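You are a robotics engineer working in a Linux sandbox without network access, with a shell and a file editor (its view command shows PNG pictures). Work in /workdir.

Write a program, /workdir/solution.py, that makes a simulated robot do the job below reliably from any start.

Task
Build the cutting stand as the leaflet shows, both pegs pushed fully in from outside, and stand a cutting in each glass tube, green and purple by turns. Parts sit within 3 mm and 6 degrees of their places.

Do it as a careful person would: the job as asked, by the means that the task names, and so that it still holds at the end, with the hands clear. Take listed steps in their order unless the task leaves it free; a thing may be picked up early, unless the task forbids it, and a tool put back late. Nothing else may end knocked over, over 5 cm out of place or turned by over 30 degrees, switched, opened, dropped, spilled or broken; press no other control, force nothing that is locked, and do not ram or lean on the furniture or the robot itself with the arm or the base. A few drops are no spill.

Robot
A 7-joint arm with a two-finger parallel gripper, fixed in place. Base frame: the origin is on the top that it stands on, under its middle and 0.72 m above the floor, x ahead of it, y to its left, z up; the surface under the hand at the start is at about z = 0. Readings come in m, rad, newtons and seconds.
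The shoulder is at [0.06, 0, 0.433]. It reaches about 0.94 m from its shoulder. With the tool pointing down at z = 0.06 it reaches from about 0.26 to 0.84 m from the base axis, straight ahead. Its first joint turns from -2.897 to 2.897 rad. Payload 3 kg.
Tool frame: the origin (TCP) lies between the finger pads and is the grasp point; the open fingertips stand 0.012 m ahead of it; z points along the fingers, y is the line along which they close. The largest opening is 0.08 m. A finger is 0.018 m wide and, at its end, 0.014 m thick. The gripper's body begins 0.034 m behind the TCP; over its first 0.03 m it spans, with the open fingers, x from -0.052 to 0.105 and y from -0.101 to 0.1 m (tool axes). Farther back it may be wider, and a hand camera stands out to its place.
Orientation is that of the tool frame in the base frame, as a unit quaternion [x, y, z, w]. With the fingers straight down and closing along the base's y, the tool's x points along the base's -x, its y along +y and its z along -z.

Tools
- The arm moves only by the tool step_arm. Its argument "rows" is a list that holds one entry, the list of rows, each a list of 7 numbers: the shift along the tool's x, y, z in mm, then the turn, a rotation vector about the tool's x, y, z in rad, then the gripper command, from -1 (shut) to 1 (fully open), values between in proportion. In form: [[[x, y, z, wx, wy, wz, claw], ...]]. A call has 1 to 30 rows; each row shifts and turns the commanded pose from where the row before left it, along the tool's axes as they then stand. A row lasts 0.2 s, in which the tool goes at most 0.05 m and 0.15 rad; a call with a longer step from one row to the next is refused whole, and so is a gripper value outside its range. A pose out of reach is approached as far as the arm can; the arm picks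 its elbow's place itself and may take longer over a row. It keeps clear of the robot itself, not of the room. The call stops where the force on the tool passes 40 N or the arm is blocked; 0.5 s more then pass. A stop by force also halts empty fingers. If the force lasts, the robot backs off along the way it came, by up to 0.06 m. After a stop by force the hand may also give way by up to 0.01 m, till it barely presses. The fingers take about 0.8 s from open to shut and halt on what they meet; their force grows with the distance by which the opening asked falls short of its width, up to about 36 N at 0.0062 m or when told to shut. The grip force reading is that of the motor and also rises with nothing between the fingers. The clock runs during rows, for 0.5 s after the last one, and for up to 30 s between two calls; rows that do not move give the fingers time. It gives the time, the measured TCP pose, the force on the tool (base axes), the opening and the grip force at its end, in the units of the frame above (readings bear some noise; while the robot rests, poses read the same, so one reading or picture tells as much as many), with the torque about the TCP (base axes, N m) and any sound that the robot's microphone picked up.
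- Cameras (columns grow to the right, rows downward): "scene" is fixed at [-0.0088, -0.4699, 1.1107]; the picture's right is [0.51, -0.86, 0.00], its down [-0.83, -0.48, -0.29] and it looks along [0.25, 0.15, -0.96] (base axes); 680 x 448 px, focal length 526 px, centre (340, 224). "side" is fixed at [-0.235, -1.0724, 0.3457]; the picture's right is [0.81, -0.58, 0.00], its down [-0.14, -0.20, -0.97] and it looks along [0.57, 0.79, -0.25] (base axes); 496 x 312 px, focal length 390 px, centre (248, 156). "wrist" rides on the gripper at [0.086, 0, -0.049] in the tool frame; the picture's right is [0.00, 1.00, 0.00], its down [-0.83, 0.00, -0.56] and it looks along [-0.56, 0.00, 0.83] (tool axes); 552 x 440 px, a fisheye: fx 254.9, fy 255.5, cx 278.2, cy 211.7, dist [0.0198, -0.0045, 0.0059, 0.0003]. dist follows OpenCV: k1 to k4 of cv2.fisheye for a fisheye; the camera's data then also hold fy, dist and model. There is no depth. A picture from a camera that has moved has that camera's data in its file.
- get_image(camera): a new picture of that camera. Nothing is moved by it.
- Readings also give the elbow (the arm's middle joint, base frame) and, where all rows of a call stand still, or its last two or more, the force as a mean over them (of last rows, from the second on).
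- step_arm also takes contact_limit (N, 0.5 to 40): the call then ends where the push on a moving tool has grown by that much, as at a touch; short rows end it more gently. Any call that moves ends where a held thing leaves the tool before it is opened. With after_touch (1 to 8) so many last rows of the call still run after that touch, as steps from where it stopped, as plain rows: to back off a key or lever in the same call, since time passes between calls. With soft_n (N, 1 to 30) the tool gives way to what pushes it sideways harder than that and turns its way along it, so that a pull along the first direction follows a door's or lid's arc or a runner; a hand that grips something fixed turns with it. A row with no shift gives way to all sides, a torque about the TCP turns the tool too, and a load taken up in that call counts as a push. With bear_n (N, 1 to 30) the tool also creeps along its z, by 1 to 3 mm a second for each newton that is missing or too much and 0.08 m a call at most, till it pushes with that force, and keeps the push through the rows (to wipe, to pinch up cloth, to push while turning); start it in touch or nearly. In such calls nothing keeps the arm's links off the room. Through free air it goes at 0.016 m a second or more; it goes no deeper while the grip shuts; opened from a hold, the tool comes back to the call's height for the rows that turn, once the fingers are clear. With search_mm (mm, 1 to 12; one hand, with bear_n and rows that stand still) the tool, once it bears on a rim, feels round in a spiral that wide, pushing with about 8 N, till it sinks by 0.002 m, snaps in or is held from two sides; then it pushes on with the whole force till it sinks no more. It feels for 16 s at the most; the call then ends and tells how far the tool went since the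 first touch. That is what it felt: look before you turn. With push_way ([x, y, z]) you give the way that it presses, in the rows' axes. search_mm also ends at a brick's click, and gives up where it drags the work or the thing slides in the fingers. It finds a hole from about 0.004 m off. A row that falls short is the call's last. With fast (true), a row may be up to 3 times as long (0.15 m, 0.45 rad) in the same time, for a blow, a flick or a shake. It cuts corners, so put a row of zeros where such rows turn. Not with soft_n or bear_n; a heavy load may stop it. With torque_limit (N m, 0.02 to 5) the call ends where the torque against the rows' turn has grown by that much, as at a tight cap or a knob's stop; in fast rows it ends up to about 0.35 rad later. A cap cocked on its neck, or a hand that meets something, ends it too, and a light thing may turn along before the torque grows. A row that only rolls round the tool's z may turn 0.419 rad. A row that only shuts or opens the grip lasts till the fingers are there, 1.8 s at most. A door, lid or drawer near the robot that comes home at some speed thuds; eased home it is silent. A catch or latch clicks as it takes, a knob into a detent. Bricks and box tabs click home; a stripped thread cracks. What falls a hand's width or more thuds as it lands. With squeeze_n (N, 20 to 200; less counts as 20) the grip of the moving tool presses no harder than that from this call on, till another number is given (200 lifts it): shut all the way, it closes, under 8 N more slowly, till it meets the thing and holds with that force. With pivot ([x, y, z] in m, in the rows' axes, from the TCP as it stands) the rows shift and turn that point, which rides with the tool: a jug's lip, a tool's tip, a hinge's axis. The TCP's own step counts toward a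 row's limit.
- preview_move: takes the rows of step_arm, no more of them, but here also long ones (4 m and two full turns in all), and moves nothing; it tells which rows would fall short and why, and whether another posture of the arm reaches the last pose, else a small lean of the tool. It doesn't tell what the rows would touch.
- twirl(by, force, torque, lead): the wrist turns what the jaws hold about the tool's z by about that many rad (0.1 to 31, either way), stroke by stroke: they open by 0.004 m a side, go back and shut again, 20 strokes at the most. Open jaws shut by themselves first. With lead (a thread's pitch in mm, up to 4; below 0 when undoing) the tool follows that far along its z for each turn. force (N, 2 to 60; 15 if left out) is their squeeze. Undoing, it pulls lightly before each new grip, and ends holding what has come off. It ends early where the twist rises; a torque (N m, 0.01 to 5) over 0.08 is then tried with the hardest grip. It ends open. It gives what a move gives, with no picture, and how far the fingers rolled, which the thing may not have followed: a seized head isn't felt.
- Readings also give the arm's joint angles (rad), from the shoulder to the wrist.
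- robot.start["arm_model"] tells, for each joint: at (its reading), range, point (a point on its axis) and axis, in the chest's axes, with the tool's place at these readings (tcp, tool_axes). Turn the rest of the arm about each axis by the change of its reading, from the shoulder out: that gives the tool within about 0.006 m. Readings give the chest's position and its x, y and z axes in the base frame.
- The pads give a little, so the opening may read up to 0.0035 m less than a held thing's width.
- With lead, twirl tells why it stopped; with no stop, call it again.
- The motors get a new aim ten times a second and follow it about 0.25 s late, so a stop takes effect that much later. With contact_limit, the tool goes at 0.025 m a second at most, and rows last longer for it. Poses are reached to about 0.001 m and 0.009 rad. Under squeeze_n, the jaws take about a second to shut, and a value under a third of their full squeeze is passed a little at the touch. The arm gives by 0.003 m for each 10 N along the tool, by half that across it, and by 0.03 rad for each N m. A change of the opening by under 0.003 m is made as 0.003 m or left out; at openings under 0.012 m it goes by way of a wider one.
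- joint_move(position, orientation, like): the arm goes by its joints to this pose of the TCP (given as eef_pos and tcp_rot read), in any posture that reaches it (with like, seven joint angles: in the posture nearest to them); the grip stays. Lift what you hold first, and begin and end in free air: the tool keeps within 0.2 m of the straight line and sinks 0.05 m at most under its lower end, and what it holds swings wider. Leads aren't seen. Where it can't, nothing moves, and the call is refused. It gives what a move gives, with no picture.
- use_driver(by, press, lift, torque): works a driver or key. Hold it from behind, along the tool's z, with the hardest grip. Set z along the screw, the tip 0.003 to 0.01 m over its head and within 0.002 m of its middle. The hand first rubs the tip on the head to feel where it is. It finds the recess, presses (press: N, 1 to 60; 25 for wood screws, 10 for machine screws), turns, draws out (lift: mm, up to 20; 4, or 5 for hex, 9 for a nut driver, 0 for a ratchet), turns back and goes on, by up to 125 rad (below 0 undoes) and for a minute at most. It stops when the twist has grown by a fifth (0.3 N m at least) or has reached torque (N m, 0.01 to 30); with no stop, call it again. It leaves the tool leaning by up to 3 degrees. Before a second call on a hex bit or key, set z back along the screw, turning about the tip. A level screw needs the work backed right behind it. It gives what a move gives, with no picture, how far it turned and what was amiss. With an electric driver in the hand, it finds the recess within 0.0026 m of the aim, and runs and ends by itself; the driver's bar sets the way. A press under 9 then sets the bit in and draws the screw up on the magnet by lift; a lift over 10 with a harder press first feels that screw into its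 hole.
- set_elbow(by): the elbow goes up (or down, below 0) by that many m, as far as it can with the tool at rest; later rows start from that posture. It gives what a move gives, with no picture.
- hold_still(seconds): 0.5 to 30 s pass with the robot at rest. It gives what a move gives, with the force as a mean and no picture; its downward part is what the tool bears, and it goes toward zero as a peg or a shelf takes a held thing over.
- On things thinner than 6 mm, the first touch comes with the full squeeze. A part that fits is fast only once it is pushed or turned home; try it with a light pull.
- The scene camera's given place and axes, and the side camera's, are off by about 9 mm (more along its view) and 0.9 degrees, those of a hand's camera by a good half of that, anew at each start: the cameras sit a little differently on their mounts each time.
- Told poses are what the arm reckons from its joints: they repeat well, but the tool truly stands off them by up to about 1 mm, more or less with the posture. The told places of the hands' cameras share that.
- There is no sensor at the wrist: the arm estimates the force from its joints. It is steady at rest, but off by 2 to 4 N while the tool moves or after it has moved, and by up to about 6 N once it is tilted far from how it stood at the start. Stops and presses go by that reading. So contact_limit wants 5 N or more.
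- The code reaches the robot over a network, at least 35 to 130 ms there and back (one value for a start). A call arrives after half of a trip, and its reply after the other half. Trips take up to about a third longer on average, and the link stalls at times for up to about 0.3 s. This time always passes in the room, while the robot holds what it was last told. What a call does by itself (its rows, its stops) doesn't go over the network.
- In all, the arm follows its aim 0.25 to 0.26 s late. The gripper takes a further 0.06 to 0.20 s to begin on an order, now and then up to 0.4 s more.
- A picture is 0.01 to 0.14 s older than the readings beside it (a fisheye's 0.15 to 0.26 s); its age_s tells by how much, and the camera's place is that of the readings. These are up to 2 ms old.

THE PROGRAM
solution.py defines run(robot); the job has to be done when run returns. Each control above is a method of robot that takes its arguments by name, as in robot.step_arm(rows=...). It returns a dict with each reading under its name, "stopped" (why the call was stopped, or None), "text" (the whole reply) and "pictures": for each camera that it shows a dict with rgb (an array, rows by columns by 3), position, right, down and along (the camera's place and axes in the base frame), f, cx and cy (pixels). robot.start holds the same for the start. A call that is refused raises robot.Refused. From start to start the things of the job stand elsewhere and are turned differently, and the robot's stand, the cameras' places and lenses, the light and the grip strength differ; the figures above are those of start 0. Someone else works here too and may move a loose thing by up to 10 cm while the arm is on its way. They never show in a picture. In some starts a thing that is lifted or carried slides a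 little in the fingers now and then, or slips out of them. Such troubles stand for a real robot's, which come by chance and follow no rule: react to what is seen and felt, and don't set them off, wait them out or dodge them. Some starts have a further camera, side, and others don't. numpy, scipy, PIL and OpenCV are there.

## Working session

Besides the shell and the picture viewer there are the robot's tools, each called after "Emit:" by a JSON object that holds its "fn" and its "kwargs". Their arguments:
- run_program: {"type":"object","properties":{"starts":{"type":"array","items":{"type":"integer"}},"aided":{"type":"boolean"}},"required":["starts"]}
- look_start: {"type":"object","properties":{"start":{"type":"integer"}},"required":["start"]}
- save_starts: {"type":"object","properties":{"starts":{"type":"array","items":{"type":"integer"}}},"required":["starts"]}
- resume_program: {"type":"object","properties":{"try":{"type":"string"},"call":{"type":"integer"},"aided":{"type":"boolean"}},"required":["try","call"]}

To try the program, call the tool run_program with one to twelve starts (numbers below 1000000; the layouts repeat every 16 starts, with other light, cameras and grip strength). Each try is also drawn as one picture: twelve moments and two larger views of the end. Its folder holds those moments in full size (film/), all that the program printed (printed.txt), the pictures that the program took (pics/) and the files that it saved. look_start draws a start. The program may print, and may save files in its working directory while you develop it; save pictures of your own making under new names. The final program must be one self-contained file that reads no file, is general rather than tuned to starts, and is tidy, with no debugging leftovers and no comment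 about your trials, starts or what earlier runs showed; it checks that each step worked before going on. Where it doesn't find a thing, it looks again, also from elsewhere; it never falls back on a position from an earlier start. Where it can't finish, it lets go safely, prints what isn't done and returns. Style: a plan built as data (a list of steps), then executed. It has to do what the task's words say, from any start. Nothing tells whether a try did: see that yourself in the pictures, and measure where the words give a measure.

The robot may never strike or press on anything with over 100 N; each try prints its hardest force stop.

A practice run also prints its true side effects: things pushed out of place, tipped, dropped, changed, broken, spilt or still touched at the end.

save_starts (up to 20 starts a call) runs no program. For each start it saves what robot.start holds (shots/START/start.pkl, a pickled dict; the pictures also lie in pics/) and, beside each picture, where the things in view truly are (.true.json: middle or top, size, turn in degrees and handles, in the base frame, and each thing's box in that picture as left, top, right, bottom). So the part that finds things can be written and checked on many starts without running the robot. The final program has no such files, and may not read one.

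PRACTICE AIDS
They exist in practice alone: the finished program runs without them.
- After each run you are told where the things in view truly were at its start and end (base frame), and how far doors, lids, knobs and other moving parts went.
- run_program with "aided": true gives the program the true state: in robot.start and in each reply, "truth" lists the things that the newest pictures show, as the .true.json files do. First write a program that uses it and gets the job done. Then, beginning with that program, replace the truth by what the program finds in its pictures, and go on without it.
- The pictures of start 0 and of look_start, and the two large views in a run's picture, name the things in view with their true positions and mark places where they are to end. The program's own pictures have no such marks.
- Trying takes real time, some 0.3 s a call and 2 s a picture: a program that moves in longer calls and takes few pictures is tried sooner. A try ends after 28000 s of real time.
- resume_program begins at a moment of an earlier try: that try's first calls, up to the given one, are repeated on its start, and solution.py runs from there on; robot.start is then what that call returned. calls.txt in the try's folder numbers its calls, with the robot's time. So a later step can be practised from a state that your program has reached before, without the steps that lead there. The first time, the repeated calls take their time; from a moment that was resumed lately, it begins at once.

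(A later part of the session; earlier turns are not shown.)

```bash
cd /workdir && cat src/55_plan* src/70_bench*
```

```text
# ---------------------------------------------------------------- ways to take a part and to put it

Take = collections.namedtuple("Take", "part grip approach lift q cost")
Put = collections.namedtuple("Put", "goal way retreat q cost")
Seat = collections.namedtuple("Seat", "goals way")      # goals(grip) gives the part's poses and their costs


def shifted(T, shifts):
    return [moved(T, shift) for shift in shifts]


class Planner:
    """Finds how a part can be taken from where it is and put at a seat, with the bench as it stands."""

    def __init__(self, bench, part):
        self.bench, self.part = bench, part
        self.room = bench.room([part])
        self.outside = bench.room([part] + bench.group(bench.base) + [bench.board] * (part.kind == "tube"))
        self.brush = (4 if part.kind == "cutting" else 1) * MM      # how far the part's blocks may be cut into

    def hand_tightness(self, tools, options):
        """For tool poses, each with its grip, how tight it is for the open hand, and how far from upright."""
        cost = np.where(spare_reach(tools) > 0, 0.6 * np.arccos(-tools[:, 2, 2].clip(-1, 1)) ** 2, np.inf)
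        openings = np.array([grip.opening for grip in options])
        for opening in np.unique(openings):
            some = (openings == opening) & np.isfinite(cost)
            cost[some] += self.room.tightness(tools[some], hand_shape(opening))
        return cost

    def lifts(self):
        """Ways, as shifts, by which the part itself gets free: straight up, or a little up, aside and up."""
        T, shape = self.part.at(), self.part.shape
        resting = self.room.gaps(T[None], shape)[0].clip(None, 0) - 1.5 * self.brush

        def rise(shift, heights, clear):
            return next((shift + h * EZ for h in heights if self.room.gap(moved(T, shift + h * EZ)[None], shape)[0] > clear),
                        shift + heights[-1] * EZ)

        free = rise(0 * EZ, (0.012, 0.026, 0.048), 0.003)
        ways = [[free]] + [[free, free + far * heading(yaw_of(T) + angle * DEG)]
                           for far in (0.03, 0.06, 0.11) for angle in range(0, 360, 45)]
        found = []
        for way in ways:
            way = way + [rise(way[-1], (0.05, 0.075, 0.1, 0.13), SWING_MARGIN)]
            poses = line_up(shifted(T, [0 * EZ] + way), 0.006)
            cost = self.room.tightness(poses, shape, resting).max() + self.room.tightness(poses[-1:], shape)[0]
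            found.append((cost + (len(way) > 2) * (1 + 5 * np.linalg.norm(way[1][:2])), way))
        return sorted((entry for entry in found if np.isfinite(entry[0])), key=lambda entry: entry[0])

    def ways_out(self, tool, hand, T, more=()):
        """The ways, as shifts, by which the open hand gets clear of the part at T, each with its cost."""
        own, back = Room([Body("own", self.part.shape, T)]), -tool[:3, 2]
        for way in ([0.06 * back], [0.06 * EZ], [0.025 * back, 0.025 * back + 0.06 * EZ], *more):
            poses = line_up(shifted(tool, [0 * EZ] + way), 0.006)
            cost, gaps = self.room.tightness(poses, hand)[2:].max(), own.gap(poses, hand)
            if np.isfinite(cost) and gaps.min() > min(gaps[0], 0) - self.brush and self.room.gap(poses[-1:], hand)[0] > 0.005:
                yield cost, way

    def take(self, grip, lifts):
        """How to come at the part with a grip and to lift it; None where that can't be done."""
        tool, hand = self.part.at() @ grip.T, hand_shape(grip.opening)
        for extra, lift in lifts:
            tight = self.room.tightness(line_up(shifted(tool, [0 * EZ] + lift), 0.008), hand_shape(grip.width))
            if np.isfinite(tight.max()):
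                for cost, way in self.ways_out(tool, hand, self.part.at(), [lift]):
                    effort, q = self.room.posture_path(shifted(tool, way[::-1] + [0 * EZ] + lift), [(hand, np.eye(4))])
                    if q is not None:
                        return Take(self.part, grip, way[::-1], lift, q[0], extra + tight[2:].max() + cost + effort)
                return None
        return None

    def put(self, grip, goal, way):
        """How to bring the part to a goal along a way of shifts, and to leave it there; None where that can't be done."""
        tool, shape = goal @ grip.T, self.part.shape
        loads = [(hand_shape(grip.width), np.eye(4)), (shape, inv(grip.T))]
        poses = line_up(shifted(tool, way + [0 * EZ]), 0.008)
        resting = self.outside.gaps(goal[None], shape)[0].clip(0) - 2 * MM
        tight = self.room.tightness(poses, loads[0][0]).max() + self.outside.tightness(poses @ loads[1][1], shape, resting).max()
        if np.isfinite(tight):
            for cost, retreat in self.ways_out(tool, hand_shape(grip.opening), goal):
                effort, q = self.room.posture_path(shifted(tool, way + [0 * EZ] + retreat), loads)
                return None if q is None else Put(goal, way, retreat, q[0], tight + cost + effort)
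        return None

    def goals(self, options, seat):
        """Every pair of a grip and a goal at which the hand has room, as (cost, index of the grip, goal)."""
        entries = [(cost, index, goal) for index, grip in enumerate(options) for goal, cost in zip(*seat.goals(grip))]
        costs, indices, goals = (np.array(column) for column in zip(*entries))
        tools = goals @ np.array([grip.T for grip in options])[indices]
        costs = costs + self.hand_tightness(tools, [options[index] for index in indices])
        return [entry for entry in zip(costs, indices, goals) if np.isfinite(entry[0])]

    def best_put(self, options, seat):
        """The best of these grips for putting the part at a seat, and how to do it; (None, None) if none will do."""
        grip, best = None, None
        for cost, index, goal in sorted(self.goals(options, seat), key=lambda entry: entry[0]):
            if best and cost > best.cost - 0.1:
                break
            put = self.put(options[index], goal, seat.way)
            if put and (not best or cost + put.cost < best.cost):
                grip, best = options[index], put._replace(cost=cost + put.cost)
        return grip, best

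    def best_take(self, options, seat):
        """The best way to take the part such that it can then be put at the seat; None if there is none."""
        tools, lifts, own = self.part.at() @ np.array([grip.T for grip in options]), self.lifts(), Room([self.part])
        costs = np.array([grip.cost for grip in options]) + self.hand_tightness(tools, options)
        order = [index for index in np.argsort(costs)[:np.isfinite(costs).sum()]
                 if own.gap(tools[index, None], hand_shape(options[index].opening))[0] > MM - self.brush]
        takes, puts, best, tried = {}, {}, None, 0
        for batch in np.array_split(order, len(order) // 120 + 1) if order and lifts else ():
            if best:
                break
            pairs = [(costs[batch[k]] + cost, batch[k], goal) for cost, k, goal in self.goals([options[i] for i in batch], seat)]
            for cost, index, goal in sorted(pairs, key=lambda entry: entry[0]):
                if best and (cost > best.cost - 0.5 or tried > 60):
                    break
                key = np.round(goal @ options[index].T, 3).tobytes()
                if takes.get(index, True) is None or puts.get(key, True) is None:
                    continue
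                tried += bool(best)
                if index not in takes:
                    takes[index] = self.take(options[index], lifts)
                if takes[index] and key not in puts:
                    puts[key] = self.put(options[index], goal, seat.way)
                if takes[index] and puts[key] and (not best or cost + takes[index].cost + puts[key].cost < best.cost):
                    best = takes[index]._replace(cost=cost + takes[index].cost + puts[key].cost)
        return best

    def parking(self):
        """A seat on a free part of the table, or for a tube in its rack, from which the part can be taken anew."""
        bench, part = self.bench, self.part
        if part.kind == "tube":
            holes = [bench.board.T @ spot(x, 0, SHEET + 1, yaw) for x in RACK_HOLES for yaw in range(0, 360, 30)]
            return Seat(lambda grip: (holes, np.zeros(len(holes))), [0.125 * EZ])
        row = np.linspace(bench.tray.T[:3, 3], bench.board.T[:3, 3], 16)
        spots = (row[:, None] + np.outer(steps(0.24, 0.04), bench.board.T[:3, 1])).reshape(-1, 3) * [1, 1, 0]
        free = ball_gaps(spots[:, None] + 0.03 * EZ, np.zeros(1), bench.room([part, bench.table]).blocks).min((1, 2))
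        cost = ((np.linalg.norm(spots, axis=1) - 0.52) / 0.15) ** 2 + ((0.17 - free).clip(0) / 0.03) ** 2
        up = part.at()[2, :3]
        if part.kind != "cutting":
            ups = [np.round(up / np.abs(up).max() / 1.999)]
        else:
            ups = np.array([unit(up * [1, 1, 0])] if abs(up[2]) < 0.7 else [EX, -EX, EY, -EY]) + 0.08 * EZ
        goals, costs = [], []
        for up, index, yaw in itertools.product(ups, np.argsort(cost)[:4], np.arange(12) * 30 * DEG):
            T = turned(yaw) @ inv(frame((0, 0, 0), up, np.roll(up, 1)))
            middles, axes, half = placed(T[None], part.shape)
            lowest = (middles[:, 2] - (np.abs(axes[:, 2]) * half).sum(1)).min()
            for drop in np.array([1.2, 7, 14, 24]) * MM:
                goals.append(moved(T, spots[index] - middles[0] * [1, 1, 0] + (drop - lowest) * EZ))
                costs.append(cost[index] - 30 * lowest + 300 * drop + (part.kind == "cutting") * (1 + T[:3, 2] @ unit(spots[index])))
        return Seat(lambda grip: (goals, costs), [0.06 * EZ])


# ---------------------------------------------------------------- what stands where

FLAT = spread([8, 8, 0.8], [0.25, 0.25, 4])     # a thing that lies on the table, its place roughly known
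MOUNT_SPREAD = spread([5, 5, 9], 0.8)
GOOD_MATCH = 0.74
CUTTINGS = {"green": 3, "purple": 2}
# The ways in which a kind of part may rest on a level surface.
RESTS = {"end": [spot(0, 0, TENON), spot(0, 0, 5.9) @ pose(turn=np.pi / 2 * EY)], "rail": [spot(0, 0, RAIL_THICK / 2)],
         "peg": [spot(0, 0, 6.9)], "tube": [np.eye(4), spot(0, 0, TUBE_RADIUS) @ pose(turn=np.pi / 2 * EY)]}


def in_axes(T, wide):
    """A spread, as seen from the axes T."""
    return np.sqrt(wide.reshape(2, 3) ** 2 @ T[:3, :3] ** 2).ravel()


def middle_of(body):
    return placed(body.at()[None], body.shape)[0].mean(0)


class Bench:
    """The things on the table as far as they are known, and ways to look at them and to get about among them."""

    def __init__(self, arm):
        self.arm = arm
        self.table = Body("table", table_shape())
        self.bodies = [self.table, Body("mounting", mounting_shape())]
        self.board, self.tray = Body("board", board_shape()), Body("tray", tray_shape())
        self.base, self.leaflet = Body("base", base_shape()), Body("leaflet", leaflet_shape())
        self.parts = [Body("lower rail", rail_shape(40.6), spot(0, 0, 20), self.tray, "rail"),
                      Body("top rail", rail_shape(28.8), spot(0, 87, 20), self.tray, "rail")]
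        self.parts += [Body("end", end_shape(), spot(x, -90, 26, 90), self.tray) for x in (5, 85)]
        self.parts += [Body("peg", peg_shape(), spot(x, -92.5, 15, 90), self.tray) for x in (-112, -67)]
        self.parts += [Body("tube", tube_shape(), spot(x, 0, SHEET), self.board) for x in RACK_HOLES]
        self.counter = Body("counter", counter_shape(), parent=self.board)
        self.rests = {self.board: np.eye(4), self.tray: np.eye(4), self.base: spot(0, 0, BASE_TOP), self.leaflet: LEAFLET_LEAN}
        self.sightings = []

    def group(self, body):
        """A body with all that ride on it."""
        return [body] + [b for b in self.parts + [self.counter] if b is not body and body in b.chain()]

    def held(self):
        return [body for body in self.bodies if body.parent is self.arm.hand]

    def room(self, without=()):
        return Room([body for body in self.bodies if body.parent is not self.arm.hand and body not in without])

    def loads(self):
        return [(self.arm.hand.shape, np.eye(4))] + [(body.shape, body.T) for body in self.held()]

    def go(self, q):
        """Takes the arm to a posture through free air."""
        arm = self.arm
        for _ in range(6):
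            start = arm.q
            for route in itertools.islice(self.room().routes(start, q, self.loads()), 8):
                for stop in route:
                    if not arm.swing(stop):
                        break
                    if arm.stopped:
                        raise Trouble(f"the arm was stopped on its way: {arm.stopped}")
                else:
                    return
                if arm.q is not start:
                    break
            else:
                if not arm.glide([moved(arm.aim, 0.04 * EZ)], touch=12):
                    break
        raise Trouble("no free way for the arm")

    def vantage(self, points, distance, taken=(), floor=0.0, steep=1.0):
        """A posture from which the hand's camera sees these points, from another side than the views taken."""
        centre, lens = points.mean(0), self.arm.first["wrist"]
        sides = [EZ] + [np.cos(up * DEG) * heading(round_ * DEG) + np.sin(up * DEG) * EZ
                        for up in (75, 60, 45, 30) for round_ in range(0, 360, 30)]
        options = list(itertools.product(sides, (1, 0.75, 1.35), np.arange(8) * 45 * DEG))
        side, scale, roll = (np.array(column) for column in zip(*options))
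        cameras = np.array([frame(centre + s * k * distance, -s, np.cross(s, EX + 0.01 * EY)) for s, k, _ in options])
        tools = cameras @ turned(roll) @ inv(CAMERA)
        cost = 2 * np.abs(np.log(scale)) + steep * np.arccos(side[:, 2]) ** 2
        for view in taken:
            cost += 3 * np.exp((side @ unit(view.eye - centre) - 1) / 0.12) + 0.3 * tools[:, :3, 0] @ view.tool[:3, 0]
        room, loads = self.room(), self.loads()
        able = np.nonzero((spare_reach(tools) > 0) & (tools[:, 2, 3] > floor))[0]
        able = able[room.load_gap(tools[able], loads) > SWING_MARGIN]
        least, best = np.inf, None
        for index in able[np.argsort(cost[able])][:260]:
            if cost[index] > least:
                break
            total = cost[index] + 6 * (1 - lens.imagined(tools[index]).shows(points, self.bodies).mean())
            if total < least:
                effort, path = room.posture_path([tools[index]], loads, self.arm.q)
                if total + 0.6 * effort < least:
                    least, best = total + 0.6 * effort, path[0]
        if best is None:
            raise Trouble("no place to look from")
        return best

    def look_at(self, points, distance, taken=(), floor=0.0, steep=1.0):
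        self.go(self.vantage(points, distance, taken, floor, steep))
        return self.arm.look()

    @staticmethod
    def patch(T, x, y, z):
        """A grid of points in a body's axes, given by their ranges in mm."""
        return carry(T, np.array(list(itertools.product(np.linspace(*x, 5), np.linspace(*y, 4), [z]))) * MM)

    @staticmethod
    def outline(body):
        """Points on and just over a body."""
        corners = np.array(list(itertools.product((-1, 1), repeat=3)))
        points = np.concatenate([block[:3] + corners * (block[3:] + MM) for block in body.shape.blocks])
        if body.kind == "cutting":
            points = np.concatenate([SPINE[::2], LEAVES[::4]])
        return carry(body.at(), points)

    # ------------------------------------------------------------ the first survey

    def spy(self, body, views, centre, reach, yaws, cell):
        """Looks for a large thing with its riders in each of the views, and notes where it shows in them."""
        members = [b for b in self.group(body) if b.kind not in ("peg", "tube")]
        others = [b for b in self.bodies if b not in members]
        place, seen = body.T, False
        for view in views:
            best, sighting = GOOD_MATCH, None
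            for _, T in scan(members, [self.rests[body]], centre, reach, yaws, [view], cell, 3):
                if any(gap(T, b.T)[0] < 0.17 for b in (self.board, self.tray, self.base) if b in others):
                    continue
                body.T = T
                found = fit([view], [(body, T, spread(8, [1, 1, 4]))], others + members, (5, 3, 2)).values()
                count = sum(match.count for match in found)
                quality = sum(match.share * match.count for match in found) / (count + 0.04 * len(body.shape.points) + 1)
                if quality > best:
                    points = thinned(np.concatenate([view.edges(b, others + members)[:, 2] for b in members]), 16)
                    best, place = quality, self.levelled(body)
                    sighting = (view, body, carry(inv(body.T), points), view.project(points))
            if sighting:
                seen = True
                self.sightings.append(sighting)
        body.T = place
        return seen

    def levelled(self, body):
        """The pose in which a large thing would rest exactly."""
        T = turned(yaw_of(body.T)) @ self.rests[body]
        T[:2, 3] = body.T[:2, 3]
        return T

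    def calibrate(self, views):
        """Sets the cameras' mounts and the large things' places so that they agree with the sightings and the views."""
        mounts = list(dict.fromkeys(view.mount for view, _, _, _ in self.sightings))
        large = {body: self.levelled(body) for body in self.rests}

        def misses(x):
            for mount, (shift, turn) in zip(mounts, x[3 * len(large):].reshape(-1, 2, 3) * MOUNT_SPREAD.reshape(2, 3)):
                mount.T = pose(shift, turn)
            for (body, T), (dx, dy, yaw) in zip(large.items(), 0.03 * x.reshape(-1, 3)):
                body.T = turned(yaw) @ T
                body.T[:3, 3] = T[:3, 3] + [dx, dy, 0]
            return np.concatenate([(view.project(carry(body.T, points)) - pixels).ravel()
                                   for view, body, points, pixels in self.sightings] + [x])

        misses(least_squares(misses, np.zeros(3 * len(large) + 6 * len(mounts)), loss="soft_l1", max_nfev=40).x)
        free = [(b, self.levelled(b), spread(4, 1) if b is self.leaflet else FLAT) for b in large]
        return fit(views, free + [(mount, np.eye(4), MOUNT_SPREAD) for mount in mounts], self.bodies, (4, 3, 2, 2))

    def find_layout(self):
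        """Finds the board, the tray, the base and the leaflet roughly, from high above."""
        arm, scene = self.arm, self.arm.first["scene"]
        middle = scene.on_level(scene.centre, 0)
        if arm.T[2, 3] < 0.35:
            arm.glide([moved(arm.T, (0.36 - arm.T[2, 3]) * EZ)], 0.1)
        ceiling = Body("unknown", Shape(opaque=False).solid([-2000, -2000, 0], [2000, 2000, 290]))
        ceiling.T = frame(SHOULDER * [1, 1, 0], EZ, middle - SHOULDER) @ spot(2130, 0, 0)
        self.bodies.append(ceiling)
        places = [middle + 0.25 * heading(angle * DEG) * (angle > 0) for angle in (0, 360, 120, 240, 60, 180, 300)]
        views, taken = [scene], []
        for place in places:
            taken.append(self.look_at(self.patch(pose(place), (-200, 200), (-200, 200), 0), 0.52, taken[-1:], 0.33, 3))
            views = views[len(taken) > 1:] + [taken[-1], arm.look("scene")]
            for body in (self.board, self.tray, self.base):
                if body not in self.bodies and self.spy(body, views, middle, 0.65, np.arange(120) * 3 * DEG, 0.004):
                    self.bodies += self.group(body)
            if self.board in self.bodies and self.leaflet not in self.bodies:
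                behind, yaws = carry(self.board.T, [-0.28, 0.25, 0]), yaw_of(self.board.T) + steps(24, 2) * DEG
                if self.spy(self.leaflet, views + taken[:-1], behind, 0.26, yaws, 0.004):
                    self.bodies.append(self.leaflet)
            missing = [body.name for body in self.rests if body not in self.bodies]
            if not missing:
                self.bodies.remove(ceiling)
                return taken
            views = views[:1] if len(taken) == 1 else []
        raise Trouble("not found: " + ", ".join(missing))

    def survey(self):
        """Measures where everything stands, and with that how the cameras truly sit."""
        views = self.find_layout()
        tour = [(self.tray, ((-130, 130), (-110, 110), 25), 0.27, 2), (self.base, ((-135, 135), (-40, 40), 1), 0.26, 1),
                (self.board, ((-190, 190), (-40, 300), 20), 0.36, 4)]
        for body, area, distance, count in tour:
            taken = []
            for _ in range(count):
                taken.append(self.look_at(self.patch(body.T, *area), distance, taken, 0.2))
                self.spy(body, taken[-1:], body.T[:3, 3], 0.13, yaw_of(body.T) + steps(30, 1.5) * DEG, 0.002)
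            views += taken
        views.append(self.arm.look("scene"))
        self.calibrate(views)
        if self.base.T[:2, 0] @ self.base.T[:2, 3] < 0:
            self.base.T = self.base.T @ turned(np.pi)
        racked = [self.board.T @ spot(x, 115, SHEET) for x in RACK_HOLES]
        for colour, count in CUTTINGS.items():
            found = find_cuttings(colour, views[-6:-1], self.bodies, carry(self.board.T, [0, 0.13, 0.05]), 0.42, racked)[:count]
            self.parts += found + [Body(f"{colour} cutting", cutting_shape(), self.board.T, None, "cutting", colour)
                                   for _ in range(count - len(found))]
            self.bodies += found

    # ------------------------------------------------------------ things that have moved

    def lose(self, body):
        """Notes that a thing isn't where it was thought to be."""
        body.ride(None)
        gone = self.group(body)
        self.bodies = [other for other in self.bodies if other not in gone]

    def twin(self, body):
        """Whether a body stands in the place of another one of its kind."""
        return any(other.kind == body.kind and other is not body and np.linalg.norm(middle_of(other) - middle_of(body)) < 0.012
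                   for other in self.bodies)

    def spy_part(self, part, views, centre, reach):
        """Looks for a rigid part in the views; tells whether it was found."""
        last, bodies = part.T, self.bodies + [part]
        rests = [moved(rest, level * MM * EZ) for rest in RESTS[part.kind] for level in (0, SHEET, 15, BASE_TOP)]
        yaws = np.arange(0, 360, 3 if part.kind == "rail" else 7.5) * DEG
        best, place = GOOD_MATCH - 0.12, None
        for T in [last] + [T for _, T in scan([part], rests, centre, reach, yaws, views, reach / 90, 12)]:
            part.T = T
            match = fit(views, [(part, T, in_axes(T, spread([3, 3, 4], 5)))], bodies, (6, 4, 3, 2, 2))[part]
            quality = match.share * match.count / (match.count + 0.06 * len(part.shape.points) + 2)
            note("  candidate", part.name, round(quality, 2), match, show(part.T))  # dev
            if quality > best and not self.twin(part):
                best, place = quality, part.T
        part.T = last if place is None else place
        return place is not None

    def spy_cutting(self, cutting, views, centre, reach):
        """Looks for a cutting in the views; tells whether it was found."""
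        last = cutting.T
        for found in find_cuttings(cutting.colour, views, self.bodies, centre, reach + 0.09, [last]):
            cutting.T = found.T
            if not self.twin(cutting):
                return True
        cutting.T = last
        return False

    def search(self, body):
        """Looks for a lost thing where it was last, and then farther and farther from there; tells whether it was found."""
        last = middle_of(body) * [1, 1, 0]
        areas = [(last, 0.15), (last, 0.3)] + [(last + 0.33 * heading(angle * DEG), 0.2) for angle in range(0, 360, 60)]
        for centre, reach in areas:
            views, area = [], self.patch(pose(centre), (-800 * reach, 800 * reach), (-800 * reach, 800 * reach), 20)
            try:
                for _ in range(4 if body.kind == "cutting" else 2):
                    views.append(self.look_at(area, 0.14 + 0.8 * reach, views, 0.2))
            except Trouble:
                continue
            if body is self.base:
                found = self.spy(body, views, centre, reach, yaw_of(body.T) + steps(88, 2) * DEG, 0.003)
            else:
                found = (self.spy_cutting if body.kind == "cutting" else self.spy_part)(body, views, centre, reach)
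            note("search", body.name, found, show(body.T))  # dev
            if found:
                self.bodies += self.group(body)
                return True
        return False
```

```bash
cd /workdir && cat src/75_work* src/80_job*
```

```text
# ---------------------------------------------------------------- handling the parts

PLACED = spread([2, 2, 1.2], [0.25, 0.25, 1])           # the stand, as a close picture may show it
RESTING = spread([3, 3, 1], [0.7, 0.7, 4])              # a loose part, likewise
IN_HAND = spread([0.35, 0.3, 0.35], 0.3)                # a held part, in the tool's axes
PLAY = {"end": spread([0.4, 0.4, 0.2], [0.3, 0.6, 1]), "rail": spread([0.4, 0.4, 0.2], [0.5, 0.1, 0.15]),
        "peg": spread([2, 0.4, 0.4], [4, 2, 2]), "tube": spread([0.6, 0.6, 0.5], [0.5, 0.5, 1])}
# How things may have moved since the last look: a loose part, the stand, a part in the fingers.
NUDGES = mixes([steps(12, 2), steps(12, 2), 0], [0, 0, steps(8, 2)])
SHOVES = mixes([steps(20, 1), steps(5, 1), 0], [0, 0, steps(1.5, 0.5)])
SLIDES = mixes([steps(6, 1.5), 0, steps(6, 1.5)], [0, steps(12, 0.5), 0])
# Pushed along its length, the stand leans on its loose ends before it slides.
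LEANS = np.concatenate([shove @ (np.eye(4) + np.multiply.outer(steps(0.08, 0.01), np.outer([1, 0, 0, 0], [0, 0, 1, 0])))
                        for shove in mixes([steps(12, 1), steps(2, 1), 0], [0, 0, steps(0.5, 0.5)])])
SQUEEZE = {"tube": 25, "cutting": 20}                   # N; other parts get the full grip


class Handler:
    """Takes parts, keeps track of them in the hand and lets them go."""

    def __init__(self, bench):
        self.bench, self.arm, self.base = bench, bench.arm, bench.base
        self.homes = {}         # where each part on the stand belongs, in the base's axes
        self.part = None        # the part in the hand ...
        self.grip = None        # ... the grip on it ...
        self.anchor = None      # ... and where it should be in the tool's axes
        self.view = None        # the last picture of the stand ...
        self.stand = None       # ... and its pose in it, with its lean
        self.way_out = []       # poses of the tool that lead back to free air
        self.missed = []        # things to be searched for

    def lose(self, body, why):
        if body is self.part:
            self.part = None
        self.homes.pop(body, None)
        self.bench.lose(body)
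        self.missed.append(body)
        return Trouble(f"the {body.name} {why}")

    def holding(self):
        return self.arm.squeeze > 5 and abs(self.arm.width + 0.001 - self.grip.width) < 0.0035

    def check_hold(self):
        if self.part and not self.holding():
            raise self.lose(self.part, "slipped out of the fingers")

    def glide(self, corners, touch=12):
        arrived = self.arm.glide(corners, touch=touch, rest=True)
        self.check_hold()
        return arrived

    def leave(self):
        """Takes the hand back to free air."""
        way, self.way_out = self.way_out, []
        for T in way:
            if not any(self.glide([T], touch) for touch in (10, 20)):
                raise Trouble("the hand is caught")

    # ------------------------------------------------------------ looking

    def recognise(self, part, views):
        """Measures where a loose part rests."""
        T, bodies = part.at(), self.bench.bodies
        if part.kind == "cutting":
            match = fit_cutting(part, views, bodies, spread([2, 2, 3], [1.5, 1.5, 10]))
        else:
            upright = inv(pose(T[:3, 3])) @ T
            match, _ = track(part, part.T, in_axes(T, RESTING), inv(upright) @ NUDGES @ upright, views, bodies)
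        note("recognise", part.name, match, show(inv(T) @ part.at()))  # dev
        if match.share < 0.5 or match.count < 4:
            raise self.lose(part, "isn't where it was")

    def examine(self, part):
        """Measures a loose part closely, from two sides."""
        views = []
        for _ in range(2):
            views.append(self.bench.look_at(self.bench.outline(part), 0.2, views, steep=0.5))
        self.recognise(part, views)

    def measure_held(self, view):
        part, bodies = self.part, self.bench.bodies
        if part.kind == "cutting":
            wide = spread([1, 0.4, 2], [0.7, 3, 8])
            pads = frame(self.grip.T[2, 3] * EZ, EZ, np.cross(part.T[1, :3], EZ))
            match = fit_cutting(part, [view, self.arm.look("scene")], bodies, wide, pads)
        elif len(view.edges(part, bodies)) < 8:
            return
        else:
            match, slid = track(part, self.anchor, in_axes(part.T, IN_HAND), inv(part.T) @ SLIDES @ part.T, [view], bodies)
            if slid:
                self.anchor = part.T
        note("    held", round(match.share, 2), match.count, show(part.T @ self.grip.T))  # dev

    def measure(self):
        """Looks, and measures the part in the hand and the stand with what is on it. Gives the stand's match."""
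        view, bench, base = self.arm.look(), self.bench, self.base
        self.check_hold()
        if self.part:
            self.measure_held(view)
        jumps = LEANS if self.part and self.part.kind == "peg" else SHOVES
        riders = [(body, home, PLAY[body.kind]) for body, home in self.homes.items() if body.kind in PLAY]
        match, jumped = track(base, bench.levelled(base), PLACED, jumps, [view], bench.bodies, riders)
        self.view, self.stand, (x, y, _, position) = view, base.T, base.T[:3].T
        base.T = frame(position, np.cross(x, y), x)
        note("    stand", round(match.share, 2), match.count, jumped, show(base.T), "lean", round(x @ self.stand[:3, 2] / DEG, 1))  # dev
        return match

    def find_stand(self):
        """Makes sure that the stand is where it's thought to be."""
        T, match = self.base.T, self.measure()
        if match.share < 0.55 and match.count >= 15:
            self.base.T = T
            raise self.lose(self.base, "isn't where it was")

    # ------------------------------------------------------------ taking and letting go

    def come(self, q, opening):
        """Takes the empty hand to a posture, and sets its opening."""
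        if opening < self.arm.opening:
            self.arm.jaws(opening)
        self.bench.go(q)
        if opening > self.arm.opening:
            self.arm.jaws(opening)

    def fetch(self, take):
        arm, part, grip = self.arm, take.part, take.grip
        planned = part.at() @ grip.T
        self.come(take.q, grip.opening)
        self.recognise(part, [arm.look()])
        tool = part.at() @ grip.T
        if part.kind in ("tube", "cutting"):
            tool = moved(planned, carry(part.at(), grip.T[2, 3] * EZ) - carry(planned @ inv(grip.T), grip.T[2, 3] * EZ))
        distance, angle = gap(planned, tool)
        if distance > 0.005 or angle > 6 * DEG:
            raise Trouble(f"the {part.name} has moved")
        self.way_out = shifted(tool, take.approach[::-1])
        self.glide(shifted(tool, take.approach + [0 * EZ]), 10)
        if gap(arm.T, tool)[0] > 0.003:
            raise self.lose(part, "couldn't be reached")
        arm.jaws(0, SQUEEZE.get(part.kind, 200))
        self.grip = grip
        note("width", arm.width, "squeeze", arm.squeeze, "off", show(inv(tool) @ arm.T))  # dev
        if not self.holding():
            arm.jaws(grip.opening)
            raise self.lose(part, "wasn't caught")
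        self.anchor = pinched(part.kind, inv(arm.T) @ part.at(), grip)
        self.part, part.parent, part.T = part, arm.hand, self.anchor
        self.way_out = shifted(arm.aim, take.lift)
        self.leave()

    def plan_put(self, seat):
        """How to put the held part at a seat; None if it can't be done with this grip."""
        return Planner(self.bench, self.part).best_put([self.grip._replace(T=inv(self.part.T))], seat)[1]

    def release(self, retreat, parent=None):
        part, self.part = self.part, None
        part.ride(parent)
        self.arm.jaws(self.grip.opening)
        self.way_out = shifted(self.arm.aim, retreat)

    def park(self):
        """Puts the held part down on the table."""
        part, put = self.part, self.plan_put(Planner(self.bench, self.part).parking())
        if put is None:
            raise Trouble(f"no place to put the {part.name} down")
        self.bench.go(put.q)
        self.check_hold()
        self.measure_held(self.arm.look())
        tool = put.goal @ inv(part.T)
        self.way_out = shifted(tool, put.way)
        self.glide(shifted(tool, put.way + [0 * EZ]), 7)
        self.release(put.retreat)
        self.leave()
        self.lose(part, "was put down")

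    def let_go(self):
        """Puts down what is still in the hand, if need be straight below, and takes the hand clear."""
        with contextlib.suppress(*self.arm.mishaps):
            self.leave()
            if self.part:
                self.park()
        if self.part:
            above = self.arm.aim
            self.arm.glide([moved(above, -above[2, 3] * EZ)], touch=7)
            self.release([])
            self.arm.glide([above], touch=12)

    def tidy_up(self):
        """Takes the hand to free air, and finds what has been lost."""
        self.check_hold()
        self.leave()
        while self.missed:
            self.bench.search(self.missed.pop())

    def choose(self, parts, seat):
        """The best take of one of these parts, and whether it leads to the seat or only to a better place to take it from."""
        for purpose in ("seat", "parking", "rescue"):
            takes = []
            for part in parts:
                planner = Planner(self.bench, part)
                if part.kind == "cutting":
                    options = scant_grips(part, planner.room) if purpose == "rescue" else stem_grips(part)
                else:
                    options = skewed_grips(part.kind) if purpose == "rescue" else grips(part.kind)
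                takes.append(planner.best_take(options, seat if purpose == "seat" else planner.parking()))
            if any(takes):
                return min(filter(None, takes), key=lambda take: take.cost), purpose == "seat"
        raise Trouble(f"no way to take the {parts[0].name}")

    def bring(self, name, seat):
        """Gets a part of this name into the hand, and gives the way to put it at the seat."""
        bench, examined = self.bench, []
        for _ in range(6):
            self.tidy_up()
            if self.part:
                put = self.plan_put(seat) if self.part.name == name else None
                if put:
                    return put
                self.park()
                continue
            loose = [part for part in bench.parts if part.name == name and part not in self.homes]
            known = [part for part in loose if part in bench.bodies]
            if not known and not bench.search(loose[0]):
                raise Trouble(f"the {name} is nowhere to be seen")
            take, direct = self.choose(known or loose[:1], seat)
            note("take", take.part.name, direct, round(take.cost, 1), show(take.grip.T))  # dev
            if take.part.kind == "cutting" and take.part not in examined:
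                examined.append(take.part)
                self.examine(take.part)
                continue
            self.fetch(take)
            examined.clear()
            if not direct:
                self.park()
        raise Trouble(f"the {name} can't be brought to its place")


# ---------------------------------------------------------------- building the stand

# A mouth that a part's tips have to get into, in mm: how far before the part's place it lies, how far before it the
# part is lined up, how far past it the part is then sent, how far past it a tip must get to count as in, and the play
# in the two directions across the way. Where the play is least, one try after another is set off by about that much.
Gate = collections.namedtuple("Gate", "mouth hover plunge passed play")
PECKS = [0.6 * np.sqrt(k) * heading(2.4 * k)[:2] for k in [0, *range(24)]]
PEG_TILT = spot(24, 0, 0) @ pose(turn=3 * DEG * EY) @ spot(-24, 0, 0)       # head up, as the end leans under the push
PEG_OUT = 1.2 * MM      # a peg that stands out farther is pressed again


def posed(goal, tips, shifts, lead):
    """The goal, turned and shifted so that its tips are off by these shifts; the leading tip exactly so."""
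    points = carry(goal, tips)
    span = points[-1] - points[0]
    turn = np.cross(span, shifts[-1] - shifts[0]) / max(span @ span, 1e-9)
    return pose(points[lead] + shifts[lead], turn) @ pose(-points[lead]) @ goal


def seat_of(step, kind, base):
    """The poses in which a part fills a step's place, and the way there, in the base frame."""
    if kind == "peg":
        turns = pose(turn=np.outer(np.arange(4) * np.pi / 2, EX))
    else:
        turns = turned(np.arange(0, 360, 15 if kind == "tube" else 180) * DEG)

    def rigid(grip):
        return base @ step.place @ turns, np.zeros(len(turns))

    def dropped(grip):
        """A cutting is let go with the fingers over the tube's rim, and best with its wide leaves across the stand."""
        low = grip.T[2, 3] / MM - fingertip(np.arccos(-grip.T[2, 2]) / DEG)
        ups, yaws = (a.ravel() for a in np.meshgrid(max(TUBE_LENGTH + 2 - low, 0) + np.array([0, 25]),
                                                    np.arange(24) * 15 * DEG - np.arctan2(-grip.T[0, 1], grip.T[1, 1])))
        return base @ step.place @ pose(np.outer(ups * MM, EZ), np.outer(yaws, EZ)), ups / 40 + 1.5 * np.sin(yaws) ** 2

    return Seat(dropped if kind == "cutting" else rigid, list(np.array(step.way) * MM @ base[:3, :3].T))


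@functools.lru_cache(None)
def pushes():
    """Poses of the shut hand, in a peg's axes, in which a fingertip lies against its head."""
    found, fingers = [], np.array(list(itertools.product((-9.5, 9.5), (-14, 14), [12]))) * MM
    for yaw, tilt, roll in itertools.product(range(0, 360, 90), range(-15, 61, 15), steps(45, 15)):
        T = pose(turn=-tilt * DEG * EY) @ frame((0, 0, 0), -EZ, heading(yaw * DEG))
        corners = carry(T, fingers)
        T = moved(T, np.array([-16 + 10 * min(tilt * DEG, 0), 0, -3.5 * (tilt <= 0)]) * MM - corners[np.argmax(corners[:, 0])] * [1, 0, 1])
        found.append(Grip(pose(turn=roll * DEG * EX) @ T, 0.0, 0.0, 0.0))
    return found


class Builder(Handler):
    """The actions that the plan is made of."""

    def __init__(self, bench):
        super().__init__(bench)
        self.fumbles = 0        # how often the part in the hand has failed to go in

    def survey(self, step):
        self.bench.survey()

    def occupant(self, step):
        """The part that has been put at a step's place, if any."""
        return next((part for part, home in self.homes.items()
                     if part.name == step.part and np.linalg.norm((home - step.place)[:3, 3]) < 0.015), None)

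    def misses(self, goal):
        """How far the held part's tips are from where they'd be at a goal, in the base's axes."""
        tips = np.array(TIPS[self.part.kind]) * MM
        return carry(inv(self.stand) @ self.part.at(), tips) - carry(goal, tips)

    def tool_for(self, goal):
        """The tool's pose that has the held part at a goal in the base's axes."""
        return self.base.T @ goal @ inv(self.part.T)

    def line_up_at(self, goal, lead, axis, tolerances):
        """Brings the held part to a goal in free air, till the picture shows its leading tip there."""
        tip, axes = np.array(TIPS[self.part.kind][lead]) * MM, self.base.T[:3, :3]
        for _ in range(3):
            self.arm.land(self.tool_for(goal), carry(self.part.T, tip), axes @ axis, tolerances @ axes.T)
            self.measure()
            note("  before", self.misses(goal).ravel() / MM)  # dev
            if np.linalg.norm(tolerances @ self.misses(goal)[lead]) < 1.6:
                break

    def feed(self, goal, axis, gate, aside):
        """Gets the held part's tips through a gate, one after the other. aside keeps where each of them went in."""
        tips = np.array(TIPS[self.part.kind]) * MM
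        across = np.array([v for v in np.eye(3) if abs(v @ axis) < 0.5])
        tolerances = across / (0.55 * MM * np.array(gate.play))[:, None]
        strides = np.equal(gate.play, min(gate.play)) * min(gate.play) * MM
        stroke, centres = (gate.hover + gate.plunge) * MM, aside.copy()
        pecks, waiting = [iter(PECKS) for _ in tips], np.ones(len(tips), bool)
        while waiting.any():
            lead = np.argmin(np.linalg.norm(carry(self.part.T, tips), axis=1) + ~waiting)
            peck = next(pecks[lead], None)
            if peck is None:
                raise Trouble(f"the {self.part.name} doesn't go in")
            aside[lead] = centres[lead] + strides * peck @ across
            heights = (gate.mouth + gate.hover) * MM + stroke * np.where(waiting, np.arange(len(tips)) != lead, -1)
            before = posed(goal, tips, aside + np.outer(heights, axis), lead)
            note("  gate", gate.mouth, "tip", lead, aside[lead] / MM)  # dev
            self.line_up_at(before, lead, axis, tolerances)
            self.glide([moved(self.arm.aim, -stroke * self.base.T[:3, :3] @ axis)], 7)
            self.measure()
            note("  inside", self.misses(moved(goal, gate.mouth * MM * axis)).ravel() / MM)  # dev
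            waiting = self.misses(goal) @ axis > (gate.mouth - gate.passed) * MM

    def send_home(self, goal, axis, gates):
        """Feeds the held part through the gates, and on to its goal as far as it goes without force."""
        tips = np.array(TIPS[self.part.kind]) * MM
        aside = np.zeros_like(tips)
        for gate in gates:
            self.feed(goal, axis, gate, aside)
        for _ in range(3):
            if (self.misses(goal) @ axis).max() < 1.5 * MM or self.part.kind == "peg":
                break
            self.arm.aim = blend(self.arm.aim, self.arm.T, 0.4)
            self.glide([self.tool_for(posed(goal, tips, aside, 0))], 7)
            self.measure()
            note("  home", self.misses(goal).ravel() / MM)  # dev

    def install(self, step):
        """Puts a part in its place, unless one sits there already."""
        self.tidy_up()
        if self.occupant(step):
            self.inspect(self.occupant(step), step)
            return
        if self.part and self.fumbles > 1:
            self.park()
        self.fumbles *= self.part is not None
        kind = next(part.kind for part in self.bench.parts if part.name == step.part)
        if self.base not in self.bench.bodies and not self.bench.search(self.base):
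            raise Trouble("the stand is nowhere to be seen")
        put = self.bring(step.part, seat_of(step, kind, self.base.T))
        part, goal, way = self.part, inv(self.base.T) @ put.goal, np.array(step.way) * MM
        self.bench.go(put.q)
        self.find_stand()
        self.fumbles += 1
        self.way_out = [self.tool_for(moved(goal, shift)) for shift in way[::-1]]
        self.glide(self.way_out[::-1], 10)
        axis = unit(way[-1])
        raised = (goal - step.place)[:3, 3] @ axis / MM
        tilt = step.place @ PEG_TILT @ inv(step.place) if kind == "peg" else np.eye(4)
        self.send_home(tilt @ goal, axis, [gate._replace(mouth=gate.mouth - raised) for gate in step.gates])
        self.release(put.retreat, self.base)
        self.homes[part] = moved(goal, -raised * MM * axis)
        self.leave()
        self.inspect(part, step)

    def sight(self, part, axis):
        """Measures a part on the stand, which may stand out along an axis; gives its match."""
        home, bench, views = self.homes[part], self.bench, []
        for _ in range(3):
            if views or part.kind in ("peg", "cutting"):
                bench.go(bench.vantage(bench.outline(part), 0.2, views, steep=0.3))
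            self.find_stand()
            views.append(self.view)
            if part.kind == "cutting":
                match = fit_cutting(part, views, bench.bodies, spread([4, 4, 6], [4, 4, 30]))
            else:
                part.T, outs = home, inv(home) @ pose(np.outer(np.arange(25) * MM, axis)) @ home
                match, _ = track(part, home, PLAY[part.kind], outs, views, bench.bodies)
            note("  sight", part.name, match, show(inv(home) @ part.T))  # dev
            if match.share > 0.55 and match.count >= 10 and len(views) > (part.kind == "cutting"):
                return
        raise self.lose(part, "doesn't show on the stand")

    def inspect(self, part, step):
        """Makes sure that a part sits in its place."""
        axis = unit(step.way[-1])
        self.sight(part, axis)
        tips = np.array(TIPS[part.kind]) * MM
        off = carry(part.T, tips) - carry(self.homes[part], tips)
        if part.kind == "peg":
            self.press(part, step)
        elif part.kind == "cutting":
            mouth = carry(part.T, (TUBE_LENGTH - 3) * MM * EZ) - step.place[:3, 3]
            if np.linalg.norm(mouth[:2]) > (TUBE_RADIUS + 2) * MM or off[0] @ axis > 0.04:
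                raise self.lose(part, "isn't in its tube")
        elif np.linalg.norm(off, axis=1).max() > 2.2 * MM:
            del self.homes[part]
            raise Trouble(f"the {part.name} doesn't sit right")

    def press(self, peg, step):
        """Pushes a peg fully in with a fingertip. A head that hangs before the rail's end is lifted on the way."""
        axis = unit(step.way[-1])
        for beyond in (6, 8, 10, None):
            out = (peg.T - step.place)[:3, 3] @ axis
            note("  peg out", out / MM)  # dev
            if out < PEG_OUT:
                return
            start = [(out + 0.008) * axis + height * EZ for height in (0.035, 0)]
            seat = Seat(lambda grip: ([self.base.T @ step.place], [0.0]), list(start @ self.base.T[:3, :3].T))
            push, put = Planner(self.bench, peg).best_put(pushes(), seat)
            if put is None or beyond is None:
                break
            self.come(put.q, 0.0)
            self.find_stand()
            up = (out > 0.011) * 0.003 * EZ
            shifts = start + [(out - 0.003) * axis, (out - 0.004) * axis + up, up - beyond * MM * axis]
            tools = [self.base.T @ moved(step.place, shift) @ push.T for shift in shifts]
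            self.way_out = tools[1::-1]
            self.glide(tools, 10)
            self.leave()
            self.sight(peg, axis)
        raise Trouble("the peg doesn't go fully in")
```

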